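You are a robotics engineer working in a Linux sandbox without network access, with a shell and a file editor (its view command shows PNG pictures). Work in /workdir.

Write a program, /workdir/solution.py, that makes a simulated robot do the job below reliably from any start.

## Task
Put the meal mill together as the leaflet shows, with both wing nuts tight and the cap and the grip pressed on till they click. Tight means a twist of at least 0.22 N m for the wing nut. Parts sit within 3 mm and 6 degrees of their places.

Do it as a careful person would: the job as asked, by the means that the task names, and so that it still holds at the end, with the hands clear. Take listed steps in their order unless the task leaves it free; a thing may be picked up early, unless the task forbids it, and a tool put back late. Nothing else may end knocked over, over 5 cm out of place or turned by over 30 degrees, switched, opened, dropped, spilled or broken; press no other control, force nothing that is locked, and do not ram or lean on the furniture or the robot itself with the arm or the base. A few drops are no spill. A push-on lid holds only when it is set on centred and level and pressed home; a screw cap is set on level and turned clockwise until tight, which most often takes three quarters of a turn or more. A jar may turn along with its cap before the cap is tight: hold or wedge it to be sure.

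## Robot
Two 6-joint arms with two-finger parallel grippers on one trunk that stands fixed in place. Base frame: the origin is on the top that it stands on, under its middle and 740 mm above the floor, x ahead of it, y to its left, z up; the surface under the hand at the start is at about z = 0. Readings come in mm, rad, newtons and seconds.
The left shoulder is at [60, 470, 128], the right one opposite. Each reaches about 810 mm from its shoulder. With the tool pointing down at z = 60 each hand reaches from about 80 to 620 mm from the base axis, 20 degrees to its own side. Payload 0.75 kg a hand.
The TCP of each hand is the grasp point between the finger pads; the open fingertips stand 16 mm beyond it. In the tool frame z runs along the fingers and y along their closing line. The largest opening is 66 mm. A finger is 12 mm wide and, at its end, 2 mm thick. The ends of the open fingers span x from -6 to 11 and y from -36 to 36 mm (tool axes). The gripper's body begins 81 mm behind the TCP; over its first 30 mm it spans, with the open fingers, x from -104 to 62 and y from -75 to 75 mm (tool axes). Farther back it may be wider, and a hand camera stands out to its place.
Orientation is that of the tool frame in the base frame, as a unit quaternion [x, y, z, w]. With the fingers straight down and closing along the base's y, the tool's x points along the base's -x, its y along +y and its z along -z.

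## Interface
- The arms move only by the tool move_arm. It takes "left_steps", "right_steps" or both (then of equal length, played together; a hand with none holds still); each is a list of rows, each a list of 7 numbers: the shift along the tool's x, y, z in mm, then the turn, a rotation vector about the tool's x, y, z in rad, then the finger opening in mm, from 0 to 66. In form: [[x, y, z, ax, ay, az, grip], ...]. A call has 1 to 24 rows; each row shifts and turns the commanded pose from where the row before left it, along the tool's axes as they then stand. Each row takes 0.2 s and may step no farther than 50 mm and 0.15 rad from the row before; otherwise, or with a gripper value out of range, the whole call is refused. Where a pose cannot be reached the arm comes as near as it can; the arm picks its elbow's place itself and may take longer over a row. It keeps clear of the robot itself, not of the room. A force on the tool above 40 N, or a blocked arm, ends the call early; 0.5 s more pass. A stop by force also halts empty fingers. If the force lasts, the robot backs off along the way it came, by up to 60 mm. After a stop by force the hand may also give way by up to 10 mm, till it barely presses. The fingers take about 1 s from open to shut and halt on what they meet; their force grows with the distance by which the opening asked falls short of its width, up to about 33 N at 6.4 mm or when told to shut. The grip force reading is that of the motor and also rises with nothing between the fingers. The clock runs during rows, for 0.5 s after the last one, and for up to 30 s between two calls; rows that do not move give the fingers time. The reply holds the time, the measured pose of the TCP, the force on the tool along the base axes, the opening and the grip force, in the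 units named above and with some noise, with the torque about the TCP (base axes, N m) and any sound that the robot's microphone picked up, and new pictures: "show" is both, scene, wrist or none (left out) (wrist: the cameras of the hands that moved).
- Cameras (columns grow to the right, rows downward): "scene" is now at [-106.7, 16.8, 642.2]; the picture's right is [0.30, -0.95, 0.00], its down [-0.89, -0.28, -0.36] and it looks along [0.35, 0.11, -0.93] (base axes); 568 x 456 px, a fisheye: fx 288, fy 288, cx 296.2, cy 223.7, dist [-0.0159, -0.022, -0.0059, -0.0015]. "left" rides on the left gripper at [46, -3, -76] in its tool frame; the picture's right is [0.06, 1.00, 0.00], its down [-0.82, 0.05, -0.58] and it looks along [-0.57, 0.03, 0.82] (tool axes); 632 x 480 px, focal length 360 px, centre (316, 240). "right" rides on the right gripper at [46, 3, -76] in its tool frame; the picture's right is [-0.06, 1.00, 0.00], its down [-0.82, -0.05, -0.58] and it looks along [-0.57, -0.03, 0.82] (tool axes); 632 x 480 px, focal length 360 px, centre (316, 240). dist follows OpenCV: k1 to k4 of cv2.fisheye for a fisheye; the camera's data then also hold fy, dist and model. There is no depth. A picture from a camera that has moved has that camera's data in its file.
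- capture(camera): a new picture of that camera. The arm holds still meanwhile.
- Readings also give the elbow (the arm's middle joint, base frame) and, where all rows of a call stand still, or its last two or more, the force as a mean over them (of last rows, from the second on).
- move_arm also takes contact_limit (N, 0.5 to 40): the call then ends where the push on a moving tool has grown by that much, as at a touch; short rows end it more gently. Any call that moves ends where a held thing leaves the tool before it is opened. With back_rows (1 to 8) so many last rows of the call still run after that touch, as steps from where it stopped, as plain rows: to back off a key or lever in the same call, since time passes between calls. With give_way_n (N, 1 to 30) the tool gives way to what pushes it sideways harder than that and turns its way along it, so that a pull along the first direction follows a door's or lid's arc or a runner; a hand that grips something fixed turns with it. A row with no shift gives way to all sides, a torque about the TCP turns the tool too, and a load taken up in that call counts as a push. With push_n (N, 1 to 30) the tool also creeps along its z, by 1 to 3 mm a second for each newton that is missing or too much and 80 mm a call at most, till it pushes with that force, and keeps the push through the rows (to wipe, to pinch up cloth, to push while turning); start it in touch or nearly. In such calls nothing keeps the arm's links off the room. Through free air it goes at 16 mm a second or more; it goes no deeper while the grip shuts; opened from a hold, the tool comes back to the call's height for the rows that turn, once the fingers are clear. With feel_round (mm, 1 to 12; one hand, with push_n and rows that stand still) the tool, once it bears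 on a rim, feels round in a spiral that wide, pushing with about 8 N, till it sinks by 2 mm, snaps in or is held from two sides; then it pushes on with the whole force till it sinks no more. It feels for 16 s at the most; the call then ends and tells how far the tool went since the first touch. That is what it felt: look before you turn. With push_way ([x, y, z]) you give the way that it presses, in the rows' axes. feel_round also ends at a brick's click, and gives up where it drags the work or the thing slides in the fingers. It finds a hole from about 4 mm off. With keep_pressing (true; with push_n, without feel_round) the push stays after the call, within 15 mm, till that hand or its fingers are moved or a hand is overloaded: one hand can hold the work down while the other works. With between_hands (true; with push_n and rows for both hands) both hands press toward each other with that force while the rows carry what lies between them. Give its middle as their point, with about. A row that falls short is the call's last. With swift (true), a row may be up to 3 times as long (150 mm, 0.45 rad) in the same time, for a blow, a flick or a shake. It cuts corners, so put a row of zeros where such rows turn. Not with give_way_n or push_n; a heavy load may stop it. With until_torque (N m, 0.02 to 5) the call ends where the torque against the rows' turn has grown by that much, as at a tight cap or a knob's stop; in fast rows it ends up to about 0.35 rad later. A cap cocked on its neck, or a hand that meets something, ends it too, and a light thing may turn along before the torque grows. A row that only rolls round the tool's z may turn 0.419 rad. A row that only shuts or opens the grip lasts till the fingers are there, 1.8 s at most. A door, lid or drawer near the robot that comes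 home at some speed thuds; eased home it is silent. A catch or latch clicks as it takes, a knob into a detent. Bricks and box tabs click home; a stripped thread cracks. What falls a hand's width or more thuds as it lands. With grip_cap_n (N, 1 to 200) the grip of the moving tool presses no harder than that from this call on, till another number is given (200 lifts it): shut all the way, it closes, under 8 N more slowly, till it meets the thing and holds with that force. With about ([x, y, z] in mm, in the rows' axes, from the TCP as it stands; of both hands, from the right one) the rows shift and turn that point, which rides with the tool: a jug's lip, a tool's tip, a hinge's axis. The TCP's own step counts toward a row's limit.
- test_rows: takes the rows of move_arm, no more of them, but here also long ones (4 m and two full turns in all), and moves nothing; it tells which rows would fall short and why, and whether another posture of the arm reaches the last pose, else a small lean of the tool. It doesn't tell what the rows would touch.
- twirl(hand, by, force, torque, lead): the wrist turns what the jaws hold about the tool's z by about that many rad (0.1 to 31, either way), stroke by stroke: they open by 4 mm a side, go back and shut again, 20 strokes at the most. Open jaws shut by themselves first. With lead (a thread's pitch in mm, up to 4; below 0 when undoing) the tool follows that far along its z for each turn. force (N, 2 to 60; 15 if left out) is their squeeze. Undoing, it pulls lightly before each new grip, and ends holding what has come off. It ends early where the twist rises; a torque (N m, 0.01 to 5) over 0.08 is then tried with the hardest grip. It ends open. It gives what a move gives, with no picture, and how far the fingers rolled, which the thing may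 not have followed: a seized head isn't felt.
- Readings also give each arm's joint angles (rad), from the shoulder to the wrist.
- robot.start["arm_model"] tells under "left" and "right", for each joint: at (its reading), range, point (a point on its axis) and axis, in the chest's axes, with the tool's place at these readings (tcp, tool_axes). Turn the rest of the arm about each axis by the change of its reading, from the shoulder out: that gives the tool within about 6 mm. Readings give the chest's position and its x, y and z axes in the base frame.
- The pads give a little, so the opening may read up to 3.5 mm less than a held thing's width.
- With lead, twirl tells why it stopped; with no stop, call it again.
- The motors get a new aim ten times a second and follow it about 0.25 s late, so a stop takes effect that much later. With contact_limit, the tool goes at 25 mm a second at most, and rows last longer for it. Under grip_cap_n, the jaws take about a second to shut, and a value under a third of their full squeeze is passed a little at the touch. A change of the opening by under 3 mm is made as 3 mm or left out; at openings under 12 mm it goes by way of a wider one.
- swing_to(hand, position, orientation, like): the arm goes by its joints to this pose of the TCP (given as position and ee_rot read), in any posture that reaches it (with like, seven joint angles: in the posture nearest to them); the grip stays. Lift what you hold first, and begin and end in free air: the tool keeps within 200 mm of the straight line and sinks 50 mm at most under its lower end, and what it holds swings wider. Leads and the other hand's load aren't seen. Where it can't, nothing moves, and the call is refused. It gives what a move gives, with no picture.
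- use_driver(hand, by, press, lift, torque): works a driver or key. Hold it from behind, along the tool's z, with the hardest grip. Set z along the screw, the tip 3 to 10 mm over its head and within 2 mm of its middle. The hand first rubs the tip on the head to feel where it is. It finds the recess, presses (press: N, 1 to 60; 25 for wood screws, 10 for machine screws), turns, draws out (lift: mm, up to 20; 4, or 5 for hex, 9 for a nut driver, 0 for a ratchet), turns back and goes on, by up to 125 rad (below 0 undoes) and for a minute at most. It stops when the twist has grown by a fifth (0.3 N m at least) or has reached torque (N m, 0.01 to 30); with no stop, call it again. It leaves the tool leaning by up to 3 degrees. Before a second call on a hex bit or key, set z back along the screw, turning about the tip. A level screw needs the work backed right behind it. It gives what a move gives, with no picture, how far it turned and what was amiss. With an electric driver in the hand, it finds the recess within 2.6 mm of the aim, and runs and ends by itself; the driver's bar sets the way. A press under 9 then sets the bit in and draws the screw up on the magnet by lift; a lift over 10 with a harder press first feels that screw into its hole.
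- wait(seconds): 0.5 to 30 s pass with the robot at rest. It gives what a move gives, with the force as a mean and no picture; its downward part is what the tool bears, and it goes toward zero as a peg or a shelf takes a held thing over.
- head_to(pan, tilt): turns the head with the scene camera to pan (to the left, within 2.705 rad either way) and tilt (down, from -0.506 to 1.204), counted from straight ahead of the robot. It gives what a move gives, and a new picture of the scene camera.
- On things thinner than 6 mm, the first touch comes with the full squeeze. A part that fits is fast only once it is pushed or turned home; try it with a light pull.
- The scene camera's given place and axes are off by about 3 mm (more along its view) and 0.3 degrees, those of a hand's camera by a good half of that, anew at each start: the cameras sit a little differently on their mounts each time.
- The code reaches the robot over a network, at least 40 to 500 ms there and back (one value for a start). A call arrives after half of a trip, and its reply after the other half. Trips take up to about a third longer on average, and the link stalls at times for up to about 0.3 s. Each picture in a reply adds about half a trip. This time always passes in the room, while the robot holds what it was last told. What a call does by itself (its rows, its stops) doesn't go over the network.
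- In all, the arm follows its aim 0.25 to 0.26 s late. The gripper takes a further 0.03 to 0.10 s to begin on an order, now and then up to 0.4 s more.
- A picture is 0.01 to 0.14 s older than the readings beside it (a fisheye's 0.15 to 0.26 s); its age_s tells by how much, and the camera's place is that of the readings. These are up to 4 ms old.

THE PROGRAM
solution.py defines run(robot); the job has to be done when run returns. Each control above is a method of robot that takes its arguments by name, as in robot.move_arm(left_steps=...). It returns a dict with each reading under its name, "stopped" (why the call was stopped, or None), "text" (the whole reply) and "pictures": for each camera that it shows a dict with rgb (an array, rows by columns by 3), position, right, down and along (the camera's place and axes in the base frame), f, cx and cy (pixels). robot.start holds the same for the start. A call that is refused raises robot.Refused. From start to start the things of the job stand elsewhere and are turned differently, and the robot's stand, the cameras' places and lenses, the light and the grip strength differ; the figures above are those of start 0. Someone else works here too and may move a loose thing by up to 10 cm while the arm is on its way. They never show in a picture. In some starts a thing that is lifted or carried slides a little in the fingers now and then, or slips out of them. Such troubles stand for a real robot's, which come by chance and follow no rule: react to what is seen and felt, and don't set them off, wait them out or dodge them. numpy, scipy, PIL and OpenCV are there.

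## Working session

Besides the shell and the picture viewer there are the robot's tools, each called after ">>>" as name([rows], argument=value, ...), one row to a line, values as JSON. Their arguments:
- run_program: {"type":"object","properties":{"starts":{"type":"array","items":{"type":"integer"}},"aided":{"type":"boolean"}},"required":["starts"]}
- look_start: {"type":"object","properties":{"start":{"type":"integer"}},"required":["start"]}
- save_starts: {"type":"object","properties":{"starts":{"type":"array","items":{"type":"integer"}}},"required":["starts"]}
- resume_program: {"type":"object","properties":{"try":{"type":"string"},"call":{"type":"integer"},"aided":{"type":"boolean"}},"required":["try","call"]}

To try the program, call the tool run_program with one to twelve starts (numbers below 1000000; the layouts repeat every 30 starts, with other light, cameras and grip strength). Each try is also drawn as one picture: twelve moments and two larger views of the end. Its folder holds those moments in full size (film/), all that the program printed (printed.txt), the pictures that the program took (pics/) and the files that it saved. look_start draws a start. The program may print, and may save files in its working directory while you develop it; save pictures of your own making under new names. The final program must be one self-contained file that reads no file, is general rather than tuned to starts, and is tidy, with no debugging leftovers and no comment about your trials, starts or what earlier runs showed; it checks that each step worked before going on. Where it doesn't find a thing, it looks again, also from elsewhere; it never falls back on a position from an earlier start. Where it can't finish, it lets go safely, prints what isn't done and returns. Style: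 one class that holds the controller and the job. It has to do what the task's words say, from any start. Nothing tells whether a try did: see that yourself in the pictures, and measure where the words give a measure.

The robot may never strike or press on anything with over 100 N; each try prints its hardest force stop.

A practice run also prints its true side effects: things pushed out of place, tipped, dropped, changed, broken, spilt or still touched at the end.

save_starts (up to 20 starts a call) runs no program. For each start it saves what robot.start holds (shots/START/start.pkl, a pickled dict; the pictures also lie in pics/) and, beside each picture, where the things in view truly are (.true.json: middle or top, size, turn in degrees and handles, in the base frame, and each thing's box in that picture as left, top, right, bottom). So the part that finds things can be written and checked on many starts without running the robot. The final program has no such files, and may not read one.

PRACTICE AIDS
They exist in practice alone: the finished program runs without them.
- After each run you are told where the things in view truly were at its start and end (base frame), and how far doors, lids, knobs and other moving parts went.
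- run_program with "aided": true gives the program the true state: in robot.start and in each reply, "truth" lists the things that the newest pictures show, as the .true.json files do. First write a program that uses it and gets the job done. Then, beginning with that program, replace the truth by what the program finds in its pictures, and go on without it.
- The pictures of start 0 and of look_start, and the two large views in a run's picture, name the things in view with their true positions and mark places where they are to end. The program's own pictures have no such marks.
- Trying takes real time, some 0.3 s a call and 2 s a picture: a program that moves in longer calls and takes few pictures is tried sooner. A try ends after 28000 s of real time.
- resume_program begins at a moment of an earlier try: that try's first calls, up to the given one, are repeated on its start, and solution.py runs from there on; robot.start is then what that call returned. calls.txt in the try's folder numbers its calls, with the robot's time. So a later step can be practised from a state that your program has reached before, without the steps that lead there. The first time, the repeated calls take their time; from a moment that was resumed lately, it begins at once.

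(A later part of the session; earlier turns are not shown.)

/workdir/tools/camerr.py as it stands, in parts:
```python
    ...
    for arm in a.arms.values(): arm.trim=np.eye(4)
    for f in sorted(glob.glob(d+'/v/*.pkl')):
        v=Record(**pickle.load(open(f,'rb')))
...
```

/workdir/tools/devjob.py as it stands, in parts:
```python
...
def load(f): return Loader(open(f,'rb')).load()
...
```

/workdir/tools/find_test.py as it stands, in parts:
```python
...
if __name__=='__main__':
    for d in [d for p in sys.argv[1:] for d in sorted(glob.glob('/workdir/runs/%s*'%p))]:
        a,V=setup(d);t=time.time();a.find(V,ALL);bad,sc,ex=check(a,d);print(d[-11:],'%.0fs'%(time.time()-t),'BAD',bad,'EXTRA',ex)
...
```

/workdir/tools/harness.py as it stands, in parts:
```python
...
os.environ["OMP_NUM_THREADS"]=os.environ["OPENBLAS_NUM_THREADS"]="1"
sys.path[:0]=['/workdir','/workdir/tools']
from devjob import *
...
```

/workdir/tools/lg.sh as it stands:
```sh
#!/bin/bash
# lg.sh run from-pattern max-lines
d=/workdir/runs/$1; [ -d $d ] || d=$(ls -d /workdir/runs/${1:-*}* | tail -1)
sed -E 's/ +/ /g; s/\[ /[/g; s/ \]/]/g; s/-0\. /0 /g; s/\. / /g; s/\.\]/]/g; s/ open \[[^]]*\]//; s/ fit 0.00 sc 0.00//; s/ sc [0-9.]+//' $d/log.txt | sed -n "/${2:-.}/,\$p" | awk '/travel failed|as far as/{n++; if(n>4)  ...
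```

>>> run_program(starts=[10,11,14,16,17,21,22,0,13,19], aided=true)

```text
start 10: the program ran to its end; ended at 3569 s after 1688 calls; force stops 0; side effects: none; picture: runs/033_start10/film.png
truly, at the start (base frame, mm): meal pan middle [169.0, 67.0, 17.0], turned 2.0 degrees; mill shaft middle [291.0, 261.0, 104.0], turned -98.0 degrees; cone burr middle [307.0, -179.0, 17.0], turned 49.0 degrees; ring burr middle [406.0, -309.0, 14.0], turned 30.0 degrees; feed worm middle [172.0, -305.0, 16.0], turned -73.0 degrees; hopper middle [550.0, 90.0, 33.0], turned 111.0 degrees; spacer middle [209.0, 509.0, 10.0], turned 61.0 degrees; spacer middle [413.0, 412.0, 10.0], turned 72.0 degrees; bridge middle [481.0, -127.0, 17.0], turned -92.0 degrees; bush middle [162.0, 259.0, 11.0], turned 19.0 degrees; setting ring middle [173.0, -113.0, 7.0], turned 41.0 degrees; crank middle [395.0, -173.0, 23.0], turned 66.0 degrees; wing nut middle [452.0, 305.0, 8.0], turned -153.0 degrees; wing nut middle [247.0, 107.0, 8.0], turned -82.0 degrees; crank grip middle [432.0, 494.0, 15.0], turned 115.0 degrees; shaft cap middle [290.0, -291.0, 10.0], turned 70.0 degrees
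truly, at the end (base frame, mm): meal pan middle [322.0, 68.0, 25.0], turned -90.0 degrees; mill shaft middle [339.0, 70.0, 150.0], turned 178.0 degrees; ring burr middle [340.0, 70.0, 94.0], turned 89.0 degrees; feed worm middle [339.0, 70.0, 130.0], turned 179.0 degrees; hopper middle [341.0, 71.0, 132.0], turned 90.0 degrees; spacer middle [340.0, -3.0, 175.0], turned -20.0 degrees; bridge middle [340.0, 71.0, 190.0], turned -89.0 degrees; bush middle [339.0, 70.0, 196.0], turned -112.0 degrees; setting ring middle [339.0, 69.0, 214.0], turned -175.0 degrees; crank middle [337.0, 13.0, 238.0], turned -92.0 degrees; wing nut middle [340.0, 144.0, 205.0], turned 89.0 degrees; wing nut middle [340.0, -4.0, 205.0], turned 92.0 degrees; crank grip middle [335.0, -44.0, 254.0], turned 102.0 degrees; shaft cap middle [338.0, 69.0, 247.0], turned -89.0 degrees; peg board middle [255.0, 400.0, 10.0], turned -90.0 degrees; shaft block middle [287.0, 232.0, 13.0], turned -98.0 degrees
the wing nut has slipped out of the left hand
the wing nut has slipped out of the right hand
the wing nut has slipped out of the right hand

start 11: the program ran to its end; ended at 2904 s after 1432 calls; force stops 0; side effects: none; picture: runs/033_start11/film.png
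truly, at the start (base frame, mm): meal pan middle [195.0, -156.0, 17.0], turned 5.0 degrees; mill shaft middle [254.0, 182.0, 104.0], turned -99.0 degrees; cone burr middle [77.0, -217.0, 17.0], turned -111.0 degrees; ring burr middle [277.0, -428.0, 14.0], turned 165.0 degrees; feed worm middle [196.0, -23.0, 16.0], turned -75.0 degrees; hopper middle [577.0, -52.0, 33.0], turned 10.0 degrees; spacer middle [132.0, 204.0, 10.0], turned 4.0 degrees; spacer middle [241.0, 31.0, 10.0], turned 49.0 degrees; bridge middle [393.0, -228.0, 17.0], turned -103.0 degrees; bush middle [168.0, 325.0, 11.0], turned 91.0 degrees; setting ring middle [242.0, -257.0, 7.0], turned 2.0 degrees; crank middle [540.0, -241.0, 23.0], turned -123.0 degrees; wing nut middle [194.0, 415.0, 8.0], turned 137.0 degrees; wing nut middle [453.0, 376.0, 8.0], turned 109.0 degrees; crank grip middle [375.0, 273.0, 15.0], turned 132.0 degrees; shaft cap middle [325.0, -360.0, 10.0], turned -4.0 degrees
truly, at the end (base frame, mm): meal pan middle [321.0, -30.0, 25.0], turned -89.0 degrees; mill shaft middle [341.0, -29.0, 150.0], turned -176.0 degrees; ring burr middle [340.0, -30.0, 94.0], turned 90.0 degrees; feed worm middle [341.0, -29.0, 130.0], turned 95.0 degrees; hopper middle [339.0, -30.0, 132.0], turned 90.0 degrees; bridge middle [340.0, -29.0, 190.0], turned -90.0 degrees; bush middle [341.0, -28.0, 196.0], turned -63.0 degrees; setting ring middle [242.0, -257.0, 7.0], turned 2.0 degrees; crank middle [540.0, -241.0, 23.0], turned -123.0 degrees; wing nut middle [182.0, 405.0, 11.0], turned 144.0 degrees; wing nut middle [453.0, 376.0, 8.0], turned 109.0 degrees; crank grip middle [375.0, 273.0, 15.0], turned 132.0 degrees; shaft cap middle [325.0, -360.0, 10.0], turned -4.0 degrees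; peg board middle [255.0, 300.0, 10.0], turned -90.0 degrees; bridge rest middle [393.0, -228.0, 6.0], turned -103.0 degrees; leaflet middle [598.0, 365.0, 133.0], turned -87.0 degrees
the bridge has slipped out of the right hand
the bush has slipped out of the left hand
the wing nut has slipped out of the left hand

start 14: the program ran to its end; ended at 3992 s after 1628 calls; force stops 0; side effects: none; picture: runs/033_start14/film.png
truly, at the start (base frame, mm): meal pan middle [167.0, 11.0, 17.0], turned 93.0 degrees; mill shaft middle [275.0, 176.0, 104.0], turned -98.0 degrees; cone burr middle [199.0, -203.0, 17.0], turned 113.0 degrees; ring burr middle [195.0, -323.0, 14.0], turned 105.0 degrees; feed worm middle [348.0, -169.0, 16.0], turned 25.0 degrees; hopper middle [415.0, 191.0, 33.0], turned -102.0 degrees; spacer middle [339.0, 379.0, 10.0], turned -50.0 degrees; spacer middle [150.0, 145.0, 10.0], turned 17.0 degrees; bridge middle [435.0, -241.0, 17.0], turned -109.0 degrees; bush middle [218.0, 149.0, 11.0], turned 64.0 degrees; setting ring middle [282.0, -190.0, 7.0], turned 106.0 degrees; crank middle [493.0, -44.0, 23.0], turned 45.0 degrees; wing nut middle [347.0, 328.0, 8.0], turned 28.0 degrees; wing nut middle [148.0, 335.0, 8.0], turned -155.0 degrees; crank grip middle [148.0, 204.0, 15.0], turned -169.0 degrees; shaft cap middle [371.0, -402.0, 10.0], turned -139.0 degrees
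truly, at the end (base frame, mm): meal pan middle [321.0, -29.0, 25.0], turned -91.0 degrees; mill shaft middle [340.0, -31.0, 150.0], turned 179.0 degrees; ring burr middle [340.0, -29.0, 94.0], turned -90.0 degrees; feed worm middle [340.0, -31.0, 130.0], turned -96.0 degrees; hopper middle [340.0, -29.0, 132.0], turned -90.0 degrees; bridge middle [340.0, -30.0, 190.0], turned 90.0 degrees; bush middle [339.0, -31.0, 196.0], turned 22.0 degrees; setting ring middle [339.0, -31.0, 214.0], turned 162.0 degrees; crank middle [339.0, -88.0, 238.0], turned -91.0 degrees; wing nut middle [340.0, 44.0, 206.0], turned 0.0 degrees; wing nut middle [340.0, -104.0, 205.0], turned 156.0 degrees; crank grip middle [338.0, -145.0, 254.0], turned 106.0 degrees; shaft cap middle [340.0, -32.0, 247.0], turned -84.0 degrees; peg board middle [255.0, 300.0, 10.0], turned -90.0 degrees; bridge rest middle [435.0, -241.0, 6.0], turned -109.0 degrees; maize tin middle [610.0, -500.0, 88.0], turned -102.0 degrees
the wing nut has slipped out of the left hand

start 16: the program ran to its end; ended at 2976 s after 1288 calls; force stops 0; side effects: none; picture: runs/033_start16/film.png
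truly, at the start (base frame, mm): meal pan middle [365.0, -468.0, 17.0], turned 116.0 degrees; mill shaft middle [283.0, 198.0, 104.0], turned -78.0 degrees; cone burr middle [312.0, -233.0, 17.0], turned -59.0 degrees; ring burr middle [177.0, -197.0, 14.0], turned -79.0 degrees; feed worm middle [360.0, -322.0, 16.0], turned 134.0 degrees; hopper middle [421.0, 107.0, 33.0], turned 89.0 degrees; spacer middle [273.0, 426.0, 10.0], turned 93.0 degrees; spacer middle [305.0, 377.0, 10.0], turned 48.0 degrees; bridge middle [449.0, -204.0, 17.0], turned -94.0 degrees; bush middle [448.0, 337.0, 11.0], turned -64.0 degrees; setting ring middle [211.0, -273.0, 7.0], turned 108.0 degrees; crank middle [194.0, 20.0, 23.0], turned 112.0 degrees; wing nut middle [285.0, 81.0, 8.0], turned 175.0 degrees; wing nut middle [379.0, 382.0, 8.0], turned -90.0 degrees; crank grip middle [139.0, 291.0, 15.0], turned -10.0 degrees; shaft cap middle [512.0, -197.0, 10.0], turned 29.0 degrees
truly, at the end (base frame, mm): meal pan middle [322.0, -28.0, 25.0], turned -90.0 degrees; mill shaft middle [340.0, -30.0, 150.0], turned -180.0 degrees; ring burr middle [340.0, -29.0, 94.0], turned -89.0 degrees; feed worm middle [340.0, -30.0, 130.0], turned 175.0 degrees; hopper middle [341.0, -29.0, 132.0], turned 90.0 degrees; spacer middle [340.0, 44.0, 175.0], turned -133.0 degrees; spacer middle [341.0, -104.0, 175.0], turned 127.0 degrees; bridge middle [340.0, -29.0, 190.0], turned -90.0 degrees; bush middle [340.0, -30.0, 196.0], turned -67.0 degrees; setting ring middle [340.0, -30.0, 214.0], turned -134.0 degrees; crank middle [341.0, -86.0, 238.0], turned -90.0 degrees; wing nut middle [340.0, -104.0, 205.0], turned -11.0 degrees; wing nut middle [340.0, 44.0, 205.0], turned -3.0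 degrees; crank grip middle [341.0, -144.0, 254.0], turned 129.0 degrees; shaft cap middle [340.0, -31.0, 247.0], turned -28.0 degrees; peg board middle [255.0, 300.0, 10.0], turned -90.0 degrees
the crank has slipped out of the right hand

start 17: the program ran to its end; ended at 3209 s after 1453 calls; force stops 0; side effects: none; picture: runs/033_start17/film.png
truly, at the start (base frame, mm): meal pan middle [139.0, -33.0, 17.0], turned 3.0 degrees; mill shaft middle [248.0, 177.0, 104.0], turned -94.0 degrees; cone burr middle [320.0, -169.0, 17.0], turned 90.0 degrees; ring burr middle [57.0, -275.0, 14.0], turned -167.0 degrees; feed worm middle [219.0, -265.0, 16.0], turned 163.0 degrees; hopper middle [533.0, 1.0, 33.0], turned 124.0 degrees; spacer middle [414.0, 326.0, 10.0], turned -90.0 degrees; spacer middle [319.0, 310.0, 10.0], turned -8.0 degrees; bridge middle [533.0, -241.0, 17.0], turned -112.0 degrees; bush middle [343.0, 191.0, 11.0], turned 117.0 degrees; setting ring middle [229.0, -326.0, 7.0], turned -83.0 degrees; crank middle [437.0, -334.0, 23.0], turned -105.0 degrees; wing nut middle [434.0, 165.0, 8.0], turned 155.0 degrees; wing nut middle [170.0, 355.0, 8.0], turned -149.0 degrees; crank grip middle [161.0, 259.0, 15.0], turned 109.0 degrees; shaft cap middle [364.0, -315.0, 10.0], turned -73.0 degrees
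truly, at the end (base frame, mm): meal pan middle [321.0, -29.0, 25.0], turned -89.0 degrees; mill shaft middle [341.0, -30.0, 150.0], turned 179.0 degrees; ring burr middle [340.0, -30.0, 94.0], turned -88.0 degrees; feed worm middle [341.0, -30.0, 130.0], turned -180.0 degrees; hopper middle [340.0, -30.0, 132.0], turned 90.0 degrees; bridge middle [341.0, -29.0, 190.0], turned -90.0 degrees; bush middle [342.0, -30.0, 196.0], turned -114.0 degrees; setting ring middle [342.0, -30.0, 214.0], turned -12.0 degrees; crank middle [342.0, -86.0, 238.0], turned -91.0 degrees; wing nut middle [340.0, 44.0, 205.0], turned -17.0 degrees; wing nut middle [340.0, -104.0, 205.0], turned -48.0 degrees; crank grip middle [341.0, -144.0, 254.0], turned 120.0 degrees; shaft cap middle [343.0, -31.0, 247.0], turned -138.0 degrees; peg board middle [258.0, 317.0, 10.0], turned -88.0 degrees; leaflet middle [589.0, 362.0, 133.0], turned -95.0 degrees; maize tin middle [610.0, -500.0, 88.0], turned -102.0 degrees
the wing nut has slipped out of the left hand

start 21: the program ran to its end; ended at 2971 s after 1473 calls; force stops 0; side effects: none; picture: runs/033_start21/film.png
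truly, at the start (base frame, mm): meal pan middle [346.0, -299.0, 17.0], turned 168.0 degrees; mill shaft middle [136.0, 28.0, 104.0], turned -108.0 degrees; cone burr middle [147.0, -582.0, 17.0], turned 67.0 degrees; ring burr middle [105.0, -329.0, 14.0], turned 67.0 degrees; feed worm middle [161.0, -160.0, 16.0], turned -82.0 degrees; hopper middle [411.0, 63.0, 33.0], turned -89.0 degrees; spacer middle [406.0, 291.0, 10.0], turned -172.0 degrees; spacer middle [167.0, 289.0, 10.0], turned 0.0 degrees; bridge middle [538.0, -250.0, 17.0], turned -63.0 degrees; bush middle [211.0, -234.0, 11.0], turned -49.0 degrees; setting ring middle [653.0, -330.0, 7.0], turned 34.0 degrees; crank middle [424.0, -460.0, 23.0], turned -65.0 degrees; wing nut middle [154.0, 222.0, 8.0], turned 36.0 degrees; wing nut middle [455.0, 231.0, 8.0], turned 140.0 degrees; crank grip middle [310.0, 318.0, 15.0], turned 103.0 degrees; shaft cap middle [242.0, -512.0, 10.0], turned -48.0 degrees
truly, at the end (base frame, mm): meal pan middle [322.0, -130.0, 25.0], turned -90.0 degrees; mill shaft middle [341.0, -131.0, 150.0], turned 179.0 degrees; ring burr middle [340.0, -130.0, 94.0], turned -90.0 degrees; feed worm middle [340.0, -131.0, 130.0], turned 177.0 degrees; hopper middle [341.0, -131.0, 132.0], turned -90.0 degrees; spacer middle [340.0, -203.0, 175.0], turned -144.0 degrees; bridge middle [341.0, -130.0, 190.0], turned 90.0 degrees; bush middle [341.0, -131.0, 196.0], turned 112.0 degrees; setting ring middle [341.0, -132.0, 214.0], turned 83.0 degrees; crank middle [341.0, -188.0, 238.0], turned -91.0 degrees; wing nut middle [340.0, -56.0, 205.0], turned 23.0 degrees; wing nut middle [340.0, -204.0, 205.0], turned 36.0 degrees; crank grip middle [340.0, -246.0, 254.0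], turned 19.0 degrees; shaft cap middle [342.0, -133.0, 247.0], turned 68.0 degrees; peg board middle [255.0, 200.0, 10.0], turned -90.0 degrees

start 22: the program ran to its end; ended at 2161 s after 995 calls; force stops 0; side effects: none; picture: runs/033_start22/film.png
truly, at the start (base frame, mm): meal pan middle [293.0, -60.0, 17.0], turned 4.0 degrees; mill shaft middle [169.0, 331.0, 104.0], turned -81.0 degrees; cone burr middle [216.0, 76.0, 17.0], turned 91.0 degrees; ring burr middle [202.0, -183.0, 14.0], turned -62.0 degrees; feed worm middle [317.0, 48.0, 16.0], turned 63.0 degrees; hopper middle [578.0, 156.0, 33.0], turned -98.0 degrees; spacer middle [453.0, 565.0, 10.0], turned 54.0 degrees; spacer middle [310.0, 423.0, 10.0], turned -125.0 degrees; bridge middle [474.0, -59.0, 17.0], turned -82.0 degrees; bush middle [226.0, 285.0, 11.0], turned 159.0 degrees; setting ring middle [126.0, 100.0, 7.0], turned -106.0 degrees; crank middle [407.0, 355.0, 23.0], turned 47.0 degrees; wing nut middle [304.0, 590.0, 8.0], turned -134.0 degrees; wing nut middle [390.0, 450.0, 8.0], turned 83.0 degrees; crank grip middle [108.0, 608.0, 15.0], turned -164.0 degrees; peg board middle [255.0, 500.0, 10.0], turned -90.0 degrees
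truly, at the end (base frame, mm): meal pan middle [322.0, 170.0, 25.0], turned -90.0 degrees; mill shaft middle [340.0, 170.0, 150.0], turned 0.0 degrees; ring burr middle [340.0, 170.0, 94.0], turned 88.0 degrees; feed worm middle [340.0, 170.0, 130.0], turned 90.0 degrees; hopper middle [339.0, 169.0, 132.0], turned -90.0 degrees; bridge middle [340.0, 169.0, 190.0], turned -90.0 degrees; setting ring middle [340.0, 170.0, 214.0], turned -111.0 degrees; crank middle [342.0, 115.0, 242.0], turned -88.0 degrees; wing nut middle [340.0, 244.0, 206.0], turned 79.0 degrees; wing nut middle [340.0, 96.0, 213.0], turned 89.0 degrees; crank grip middle [108.0, 608.0, 15.0], turned -164.0 degrees; peg board middle [255.0, 500.0, 10.0], turned -90.0 degrees; shaft block middle [173.0, 303.0, 13.0], turned -81.0 degrees; leaflet middle [599.0, 530.0, 133.0], turned -88.0 degrees
the crank has slipped out of the left hand

start 0: the program ran to its end; ended at 3495 s after 1335 calls; force stops 0; side effects: none; picture: runs/033_start0/film.png
truly, at the start (base frame, mm): meal pan middle [182.0, -166.0, 17.0], turned -11.0 degrees; mill shaft middle [110.0, 101.0, 104.0], turned -65.0 degrees; cone burr middle [290.0, -228.0, 17.0], turned 63.0 degrees; ring burr middle [52.0, -144.0, 14.0], turned -121.0 degrees; feed worm middle [246.0, -434.0, 16.0], turned 166.0 degrees; hopper middle [395.0, 190.0, 33.0], turned -90.0 degrees; spacer middle [325.0, 68.0, 10.0], turned 69.0 degrees; spacer middle [267.0, 361.0, 22.0], turned 140.0 degrees; bridge middle [547.0, -212.0, 17.0], turned -71.0 degrees; bush middle [209.0, 371.0, 23.0], turned -16.0 degrees; setting ring middle [350.0, -308.0, 7.0], turned -178.0 degrees; crank middle [522.0, -38.0, 23.0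], turned 129.0 degrees; wing nut middle [158.0, 282.0, 8.0], turned -94.0 degrees; wing nut middle [356.0, 435.0, 8.0], turned 10.0 degrees; crank grip middle [335.0, 342.0, 15.0], turned -82.0 degrees; shaft cap middle [152.0, -295.0, 10.0], turned 66.0 degrees
truly, at the end (base frame, mm): meal pan middle [322.0, -28.0, 25.0], turned -90.0 degrees; mill shaft middle [340.0, -31.0, 150.0], turned -89.0 degrees; ring burr middle [340.0, -30.0, 94.0], turned 92.0 degrees; feed worm middle [340.0, -31.0, 130.0], turned -94.0 degrees; hopper middle [341.0, -29.0, 132.0], turned -90.0 degrees; spacer middle [341.0, -104.0, 175.0], turned 144.0 degrees; spacer middle [340.0, 44.0, 175.0], turned 64.0 degrees; bridge middle [340.0, -30.0, 190.0], turned -90.0 degrees; bush middle [339.0, -31.0, 196.0], turned 158.0 degrees; setting ring middle [339.0, -32.0, 214.0], turned 80.0 degrees; crank middle [340.0, -88.0, 238.0], turned -90.0 degrees; wing nut middle [340.0, -104.0, 205.0], turned -7.0 degrees; wing nut middle [340.0, 44.0, 205.0], turned -15.0 degrees; crank grip middle [341.0, -146.0, 253.0], turned 137.0 degrees; shaft cap middle [339.0, -33.0, 247.0], turned -80.0 degrees; peg board middle [245.0, 326.0, 10.0], turned -94.0 degrees
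the cone burr has slipped out of the right hand

start 13: the program ran to its end; ended at 3084 s after 1317 calls; force stops 0; side effects: none; picture: runs/033_start13/film.png
truly, at the start (base frame, mm): meal pan middle [221.0, -137.0, 17.0], turned 151.0 degrees; mill shaft middle [255.0, 280.0, 104.0], turned -68.0 degrees; cone burr middle [444.0, 59.0, 17.0], turned 110.0 degrees; ring burr middle [89.0, -261.0, 14.0], turned -173.0 degrees; feed worm middle [187.0, -368.0, 16.0], turned -160.0 degrees; hopper middle [419.0, 265.0, 33.0], turned -100.0 degrees; spacer middle [162.0, 387.0, 10.0], turned 41.0 degrees; spacer middle [166.0, 255.0, 10.0], turned 75.0 degrees; bridge middle [522.0, -163.0, 17.0], turned -53.0 degrees; bush middle [532.0, 52.0, 11.0], turned -67.0 degrees; setting ring middle [450.0, -321.0, 7.0], turned 50.0 degrees; crank middle [329.0, -138.0, 23.0], turned -88.0 degrees; wing nut middle [455.0, 488.0, 8.0], turned 13.0 degrees; wing nut middle [273.0, 83.0, 16.0], turned -63.0 degrees; crank grip middle [386.0, 480.0, 15.0], turned -90.0 degrees; shaft cap middle [303.0, -290.0, 10.0], turned 49.0 degrees
truly, at the end (base frame, mm): meal pan middle [321.0, 71.0, 25.0], turned -90.0 degrees; mill shaft middle [340.0, 70.0, 150.0], turned 88.0 degrees; ring burr middle [340.0, 70.0, 94.0], turned -89.0 degrees; feed worm middle [340.0, 70.0, 130.0], turned 88.0 degrees; hopper middle [340.0, 70.0, 132.0], turned 90.0 degrees; spacer middle [340.0, -4.0, 175.0], turned -64.0 degrees; bridge middle [340.0, 70.0, 190.0], turned 90.0 degrees; bush middle [340.0, 70.0, 196.0], turned -97.0 degrees; setting ring middle [340.0, 70.0, 214.0], turned 159.0 degrees; crank middle [339.0, 13.0, 239.0], turned -92.0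 degrees; wing nut middle [340.0, 144.0, 205.0], turned 85.0 degrees; wing nut middle [340.0, -4.0, 205.0], turned -44.0 degrees; crank grip middle [337.0, -44.0, 255.0], turned 106.0 degrees; shaft cap middle [340.0, 69.0, 247.0], turned 95.0 degrees; peg board middle [255.0, 400.0, 10.0], turned -90.0 degrees; shaft block middle [265.0, 254.0, 13.0], turned -67.0 degrees

start 19: the program ran to its end; ended at 3341 s after 1381 calls; force stops 0; side effects: none; picture: runs/033_start19/film.png
truly, at the start (base frame, mm): meal pan middle [215.0, -222.0, 17.0], turned -179.0 degrees; mill shaft middle [165.0, -8.0, 104.0], turned -83.0 degrees; cone burr middle [216.0, -467.0, 17.0], turned -167.0 degrees; ring burr middle [311.0, -400.0, 14.0], turned -111.0 degrees; feed worm middle [393.0, -243.0, 16.0], turned 101.0 degrees; hopper middle [382.0, 68.0, 33.0], turned 92.0 degrees; spacer middle [112.0, 202.0, 10.0], turned -132.0 degrees; bridge middle [521.0, -257.0, 17.0], turned -102.0 degrees; bush middle [420.0, -101.0, 11.0], turned 127.0 degrees; setting ring middle [514.0, -385.0, 7.0], turned 110.0 degrees; crank middle [310.0, -543.0, 23.0], turned -58.0 degrees; wing nut middle [124.0, 277.0, 8.0], turned -79.0 degrees; wing nut middle [352.0, 268.0, 8.0], turned -112.0 degrees; crank grip middle [450.0, 207.0, 15.0], turned 11.0 degrees; shaft cap middle [204.0, -323.0, 10.0], turned 52.0 degrees; bridge rest middle [521.0, -257.0, 6.0], turned -102.0 degrees
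truly, at the end (base frame, mm): meal pan middle [322.0, -128.0, 25.0], turned -90.0 degrees; mill shaft middle [340.0, -130.0, 150.0], turned 4.0 degrees; ring burr middle [340.0, -130.0, 94.0], turned -91.0 degrees; feed worm middle [341.0, -130.0, 130.0], turned 3.0 degrees; hopper middle [340.0, -131.0, 132.0], turned 89.0 degrees; bridge middle [339.0, -129.0, 190.0], turned -90.0 degrees; bush middle [340.0, -129.0, 196.0], turned 60.0 degrees; setting ring middle [514.0, -385.0, 7.0], turned 110.0 degrees; crank middle [310.0, -543.0, 23.0], turned -58.0 degrees; wing nut middle [345.0, -186.0, 204.0], turned 73.0 degrees; wing nut middle [340.0, -56.0, 206.0], turned 126.0 degrees; crank grip middle [450.0, 207.0, 15.0], turned 11.0 degrees; shaft cap middle [204.0, -323.0, 10.0], turned 52.0 degrees; peg board middle [172.0, 195.0, 10.0], turned -98.0 degrees
the cone burr has slipped out of the right hand
the bush has slipped out of the right hand
the wing nut has slipped out of the left hand
```

```bash
cd /workdir && ls runs | tail -12 && for s in 10 11 14 16 17 21 22 0 13 19; do echo == $s $(grep CHECKPOINT runs/033_start$s/log.txt | awk '{printf "%s:%d ", $2, $4-l; l=$4}'); grep -E "FAILED|CRASH|ALL DONE|Error" runs/033_start$s/log.txt | cut -c1-200; done
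```

```text
031_start6
031_start8
033_start0
033_start10
033_start11
033_start13
033_start14
033_start16
033_start17
033_start19
033_start21
033_start22
== 10 found:72 0:61 1:38 2:66 3:79 4:113 5:45 6:86 7:120 8:67 9:123 10:65 11:171 12:320 13:47 14:58 15:60 99:42 end:48
ALL DONE
== 11 found:76 0:21 1:37 2:51 3:59 4:79 5:36 6:85 7:190 8:97 9:73 10:315 end:302
FAILED 10 wing nut the wing nut does not go into its place
== 14 found:73 0:0 1:56 2:33 3:60 4:56 5:42 6:67 7:47 8:42 9:45 10:212 11:164 12:439 13:42 14:67 15:69 99:99 end:15
ALL DONE
== 16 found:71 0:61 1:36 2:36 3:52 4:62 5:31 6:46 7:69 8:48 9:59 10:57 11:155 12:252 13:80 14:52 15:77 99:41 end:3
ALL DONE
== 17 found:74 0:0 1:37 2:46 3:55 4:85 5:43 6:52 7:43 8:47 9:48 10:248 11:203 12:275 13:43 14:41 15:48 99:50 end:15
ALL DONE
== 21 found:71 0:20 1:57 2:42 3:166 4:53 5:101 6:59 7:43 8:62 9:134 10:83 11:153 12:206 13:43 14:40 15:66 99:53 end:16
ALL DONE
== 22 found:78 0:0 1:56 2:38 3:55 4:48 5:33 6:42 7:43 8:45 9:89 10:50 11:154 12:60 13:43 end:161
FAILED 11 wing nut a wing nut does not get tight
FAILED 13 crank the crank is not to be found
== 0 found:77 0:0 1:36 2:90 3:81 4:61 5:29 6:55 7:41 8:44 9:63 10:55 11:166 12:270 13:55 14:100 15:50 99:47 end:15
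ALL DONE
== 13 found:73 0:23 1:39 2:38 3:90 4:108 5:33 6:54 7:41 8:53 9:115 10:52 11:152 12:225 13:51 14:45 15:48 99:42 end:35
ALL DONE
== 19 found:73 0:21 1:39 2:48 3:212 4:51 5:37 6:49 7:110 8:46 9:53 10:90 11:185 end:366
FAILED 11 wing nut the wing nut is not to be found
```

```bash
cd /workdir && for s in 16 21; do echo == $s; W=130 tools/lg.sh 033_start$s "STAGE 14" 400 | grep -v -E "settled|pre-grasp| grasp|views|hold moved" | head -70; done
```

```text
== 16
STAGE 14 grip
 1175 inspect grip d=[-0.7 -1 -0.2] r=[0 0 -0.6] fit 0.79 [1173, 1175]
 plan grip left pitch 62 final True moves 1 drop 0 to [0 0 0] 1.3s
 1186 in hand d=[0.5 -0.2 -1.6] r=[-0.1 -0.1 0.2] fit 0.80 [1186]
 1196 sighted d=[0.2 -0.5 0.6] r=[0.6 -0.5 -0.1] fit 0.66 [1191, 1193, 1196]
 1204 sighted d=[-0.7 1.8 4.2] r=[0.2 0.3 -0.6] fit 0.80 [1198, 1201, 1204]
 1215 gate 31/0 short 0.1 d=[-0.1 3.4 -25.7] r=[0.1 0 0.2] fit 0.79 
 1216 push 3 [-1 2 0] d=[-0.7 0.9 -1.6] r=[0.3 0.7 0.2] 
 1217 push 6 [2 -2 5] d=[-0.6 -0.1 -8.7] r=[0.5 0.1 -0.2] 
 1218 push 9 [3 -9 11] d=[-2 -0.3 -11.2] r=[0.3 -0.3 -0.5] 
 1225 let go d=[0 -0.5 1] r=[0.2 -1 2] fit 0.79 [1222, 1225]
 TRUE mill shaft [340 -30 150] y-179 t0 ; crank [341 -86 238] y-89 t7 ; crank grip [342 -145 254] y129 t7
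 1233 over lean 2 miss 0.5 d=[0.5 0.2 -0.1] r=[-0.1 -0.2 -0.1] [1230]
 1235 push 3 [2 2 3] d=[-0.1 0.2 -2] r=[-0.1 0.1 0.1] 
 1236 push 6 [5 4 11] d=[0.3 0.6 -5.4] r=[-0.3 0.3 0.1] 
 1237 push 9 [4 2 15] d=[0.4 -0.7 -7.4] r=[-0.3 0.1 -0] 
 [1238 move_arm] None heard: snap
 1238 push 12 [-1 -4 11] d=[0.3 -1.6 -9] r=[-0.5 0.3 -0.1] 
 1244 let go d=[0 -0.9 -1.4] r=[0.6 1.4 1.1] fit 0.84 [1242, 1244]
 TRUE crank [340 -87 238] y-91 t7 ; crank grip [340 -144 253] y128 t7
CHECKPOINT 15 call 1244 real 3728 (robot 3329) clock 2879
STAGE 15 cap
 1249 inspect cap d=[-1 -0.7 0.1] r=[0 0 -1.2] fit 0.94 [1247, 1249]
 plan cap right pitch -12 final True moves 1 drop 0 to [0 0 0] 0.7s
 1257 in hand d=[-0.3 0.3 -0.7] r=[-0.2 -0.3 0] fit 0.97 [1257]
 1266 sighted d=[0.1 1.1 5.1] r=[1.9 -0.6 0.2] fit 0.82 [1262, 1264, 1266]
 1274 gate 12/0 short 1.1 d=[1.6 -0.9 -6.9] r=[0 -0.4 -0.2] fit 0.96 
 1275 push 3 [0 0 2] d=[-0.5 0 0] r=[-0.1 0.1 -0.1] 
 1276 push 6 [-1 1 3] d=[-0.4 0.1 -4.9] r=[-0.7 0.3 0] 
 1277 push 9 [5 7 16] d=[-0.2 0 -5.3] r=[-0.2 -0.1 -0.1] 
 1278 push 12 [4 5 17] d=[-0.4 0 -5.4] r=[0 -0.2 -0.2] 
 [1279 move_arm] None heard: snap
 1279 push 15 [-2 -1 14] d=[-0.6 0.2 -6.7] r=[0 0 -0.1] 
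 1285 let go d=[-0.2 -0.4 -0.2] r=[0.3 -0.1 0] fit 0.78 [1283, 1285]
 TRUE mill shaft [340 -30 150] y-180 t0 ; crank [341 -86 238] y-90 t6 ; shaft cap [340 -31 247] y-28 t0
CHECKPOINT 99 call 1285 real 3863 (robot 3452) clock 2959
STAGE square
ALL DONE
CHECKPOINT end call 1288 real 3874 (robot 3463) clock 2976
the crank has slipped out of the right hand
== 21
STAGE 14 grip
 1338 inspect grip d=[-0.5 -0.3 -0.2] r=[0 0 -0.2] fit 0.85 [1336, 1338]
 plan grip left pitch 46 final False moves 2 drop 0 to [98 -187 0] 0.3s
 1346 in hand d=[0.1 0.9 -1.8] r=[-1.6 -0.3 -0.2] fit 0.63 [1346]
 1351 set down d=[2.6 -2.6 1.9] r=[-0.5 -0.3 -0.1] fit 0.68 [1349]
 1360 inspect grip d=[3.7 -1.7 -0.2] r=[0 0 129.6] fit 0.69 [1358, 1360]
 plan grip right pitch 0 final True moves 1 drop 0 to [0 0 0] 0.2s
 1369 in hand d=[0.3 -0.5 -1] r=[-0.3 -0.3 0.4] fit 0.89 [1369]
 1379 sighted d=[0.3 -0.3 5.8] r=[-0.5 -0.2 0.2] fit 0.79 [1374, 1377, 1379]
 1389 gate 31/0 short 0.9 d=[-0.4 3.2 -24.9] r=[-0.1 -0.4 -0.1] fit 0.84 
 1390 push 3 [0 0 2] d=[0 0.2 -1.5] r=[0 0.2 -0] 
 1391 push 6 [1 0 4] d=[-0.2 0.2 -5.9] r=[-0.3 0.4 -0] 
 1392 push 9 [3 -1 13] d=[0.2 -0.2 -9.3] r=[-0.2 0.2 -0.1] 
 [1393 move_arm] None heard: snap
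 1393 push 12 [3 0 16] d=[0.2 -0.2 -10.7] r=[-0.2 0.2 -0.3] 
 1399 let go d=[0.1 -0.6 0.1] r=[-0.3 1.5 1.8] fit 0.84 [1397, 1399]
 TRUE mill shaft [340 -131 150] y-169 t1 ; crank [351 -188 238] y-80 t8 ; crank grip [362 -245 252] y30 t8
CHECKPOINT 15 call 1399 real 3616 (robot 3245) clock 2816
STAGE 15 cap
 1408 inspect cap d=[-0.3 0.1 -0.1] r=[0 0 1.4] fit 0.92 [1405, 1408]
 plan cap right pitch 0 final True moves 1 drop 0 to [0 0 0] 1.1s
 1419 in hand d=[0.2 -0.1 -0.6] r=[0.4 0.7 -0] fit 1.00 [1419]
 1429 sighted d=[-0.6 1.5 5.3] r=[0.9 0.4 -0] fit 0.49 [1425, 1427, 1429]
 1438 sighted d=[-0.3 -1.4 4.6] r=[0 0.8 0.1] fit 0.79 [1433, 1435, 1438]
 1443 gate 12/0 short -0.1 d=[0.2 -0.1 -8.1] r=[-0.1 0.1 -0.4] fit 0.78 
 1444 push 3 [0 -1 -0] d=[-0.3 -0.7 -2] r=[-0.1 0.1 -0] 
 1445 push 6 [3 5 12] d=[0.1 -0.3 -4.1] r=[-0.2 0.1 -0.1] 
 [1446 move_arm] None heard: snap
 1446 push 9 [3 6 16] d=[0.1 -0.3 -5.1] r=[0.1 0.1 -0.1] 
 1452 let go d=[-0.9 0 -1.4] r=[0.1 0.1 -0.9] fit 0.55 [1450, 1452]
 TRUE mill shaft [341 -131 150] y-169 t1 ; crank [352 -187 238] y-79 t6 ; shaft cap [341 -133 247] y80 t1
CHECKPOINT 99 call 1452 real 3752 (robot 3364) clock 2922
STAGE square
 1458 over lean 0 miss 0.4 d=[-0.1 -0.4 -0.3] r=[0.3 -0.1 -0] [1456]
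 1466 squared from 22.3 to -0.7 d=[0 0 -0] r=[0 0 -0] fit 0.82 [1464, 1466]
ALL DONE
CHECKPOINT end call 1468 real 3811 (robot 3416) clock 2970
```

```bash
cd /workdir && cat > tools/last.py <<'EOF'
"last.py run : the last true state of the late parts, and what was heard"
import sys,glob,pickle,re,numpy as np
sys.path[:0]=['/workdir/tools']
import devjob
for d in sorted(glob.glob('/workdir/runs/%s*'%sys.argv[1])):
    last={}
    for f in sorted(glob.glob(d+'/v/*.pkl'))[-12:]:
        T=pickle.load(open(f,'rb')).get('truth')
        if isinstance(T,dict): T=T['things']
        for t in T or []: last[t['name']]=t
    log=open(d+'/log.txt').read()
    heard=[(m.group(1)) for m in re.finditer(r'(STAGE 1[45]|heard: [a-z, ]+)',log[log.index('STAGE 14'):])] if 'STAGE 14' in log else ''
    print(d[-11:],' '.join('%s z%s t%s'%(n[-5:],last[n]['centre'][2],last[n]['tilt']) for n in('mill shaft','setting ring','crank','crank grip','shaft cap','bridge','hopper') if n in last),heard)
    if len(sys.argv)>2: print(last.get('crank'),last.get('shaft cap'))
EOF
python tools/last.py 033; python tools/last.py 033_start16 1 | tail -1; ls runs/033_start16 runs/033_start16/film
```

```text
/033_start0 shaft z150.0 t1  ring z214.0 t1 crank z238.0 t6  grip z253.0 t6 t cap z247.0 t1 ridge z190.0 t0 opper z132.0 t0 ['STAGE 14', 'heard: snap', 'STAGE 15', 'heard: snap']
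033_start10 shaft z150.0 t1  ring z214.0 t0 crank z238.0 t6  grip z254.0 t6 t cap z247.0 t1 ridge z190.0 t0 opper z132.0 t0 ['STAGE 14', 'heard: snap', 'STAGE 15', 'heard: snap']
033_start11 shaft z150.0 t1  ring z7.0 t0 crank z23.0 t0  grip z15.0 t87 t cap z10.0 t0 ridge z190.0 t0 opper z132.0 t0 
033_start13 shaft z150.0 t0  ring z214.0 t1 crank z239.0 t6  grip z255.0 t6 t cap z247.0 t0 ridge z190.0 t0 opper z132.0 t0 ['STAGE 14', 'heard: snap', 'STAGE 15', 'heard: snap']
033_start14 shaft z150.0 t1  ring z214.0 t1 crank z238.0 t6  grip z254.0 t6 t cap z247.0 t1 ridge z190.0 t0 opper z132.0 t0 ['STAGE 14', 'heard: snap', 'STAGE 15', 'heard: snap']
033_start16 shaft z150.0 t0  ring z214.0 t0 crank z238.0 t6  grip z254.0 t6 t cap z247.0 t0 ridge z190.0 t0 opper z132.0 t0 ['STAGE 14', 'heard: snap', 'STAGE 15', 'heard: snap']
033_start17 shaft z150.0 t1  ring z214.0 t1 crank z238.0 t6  grip z254.0 t6 t cap z247.0 t1 ridge z190.0 t0 opper z132.0 t0 ['STAGE 14', 'heard: snap', 'STAGE 15', 'heard: snap']
033_start19 shaft z150.0 t0  ring z7.0 t0 crank z23.0 t0  grip z15.0 t87 t cap z10.0 t0 ridge z190.0 t0 opper z132.0 t0 
033_start21 shaft z150.0 t1  ring z214.0 t1 crank z238.0 t6  grip z254.0 t6 t cap z247.0 t1 ridge z190.0 t0 opper z132.0 t0 ['STAGE 14', 'heard: snap', 'STAGE 15', 'heard: snap']
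033_start22 shaft z150.0 t0  ring z214.0 t0 crank z242.0 t1  grip z15.0 t87 t cap z10.0 t0 ridge z190.0 t0 opper z132.0 t0 
{'name': 'crank', 'centre': [341.0, -86.0, 238.0], 'size': [133.0, 24.0, 45.0], 'yaw': -90.0, 'tilt': 6, 'foot_top_z': [209.0, 268.0]} {'name': 'shaft cap', 'centre': [340.0, -31.0, 247.0], 'size': [20.0, 20.0, 20.0], 'yaw': -28.0, 'tilt': 0, 'foot_top_z': [237.0, 257.0]}
runs/033_start16:
calls.pkl
calls.txt
ck_0.pkl
ck_1.pkl
ck_10.pkl
ck_11.pkl
ck_12.pkl
ck_13.pkl
ck_14.pkl
ck_15.pkl
ck_2.pkl
ck_3.pkl
ck_4.pkl
ck_5.pkl
ck_6.pkl
ck_7.pkl
ck_8.pkl
ck_9.pkl
ck_99.pkl
ck_end.pkl
ck_found.pkl
film
film.png
log.txt
pics
printed.txt
solution.py
v

runs/033_start16/film:
00_0s.png
01_39s.png
02_126s.png
03_240s.png
04_476s.png
05_734s.png
06_1013s.png
07_1253s.png
08_1712s.png
09_2127s.png
10_2765s.png
11_2976s.png
```

View /workdir/runs/033_start16/film.png

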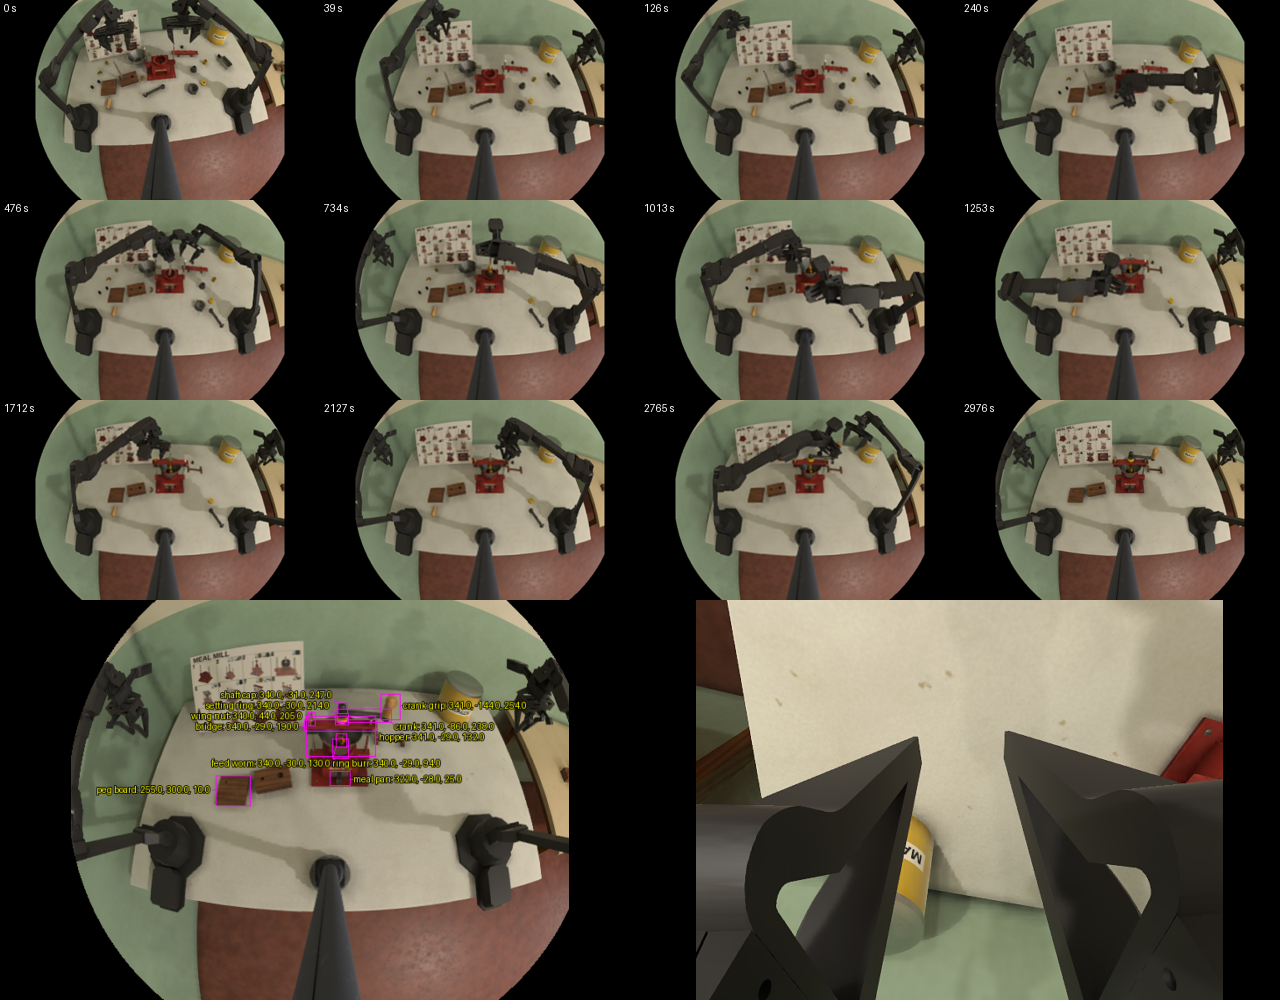

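```bash
cd /workdir; ls; wc -l src/*; cat cfg.json; ls runs | tail -12
```

```text
__pycache__
build
cfg.json
ex
lib0.py
lib1.py
mill_d.pkl
mills.pkl
pics
ramp_out.pkl
runs
shots
solution.py
src
start0
tools
view
vis1.py
   262 src/a_geo.py
    61 src/b_models.py
   132 src/b_parts.py
   415 src/c_see.py
   329 src/d_job.py
   399 src/e_look.py
   201 src/f_plan.py
   694 src/g_work.py
  2493 total
{"go_on":1}
031_start6
031_start8
033_start0
033_start10
033_start11
033_start13
033_start14
033_start16
033_start17
033_start19
033_start21
033_start22
```

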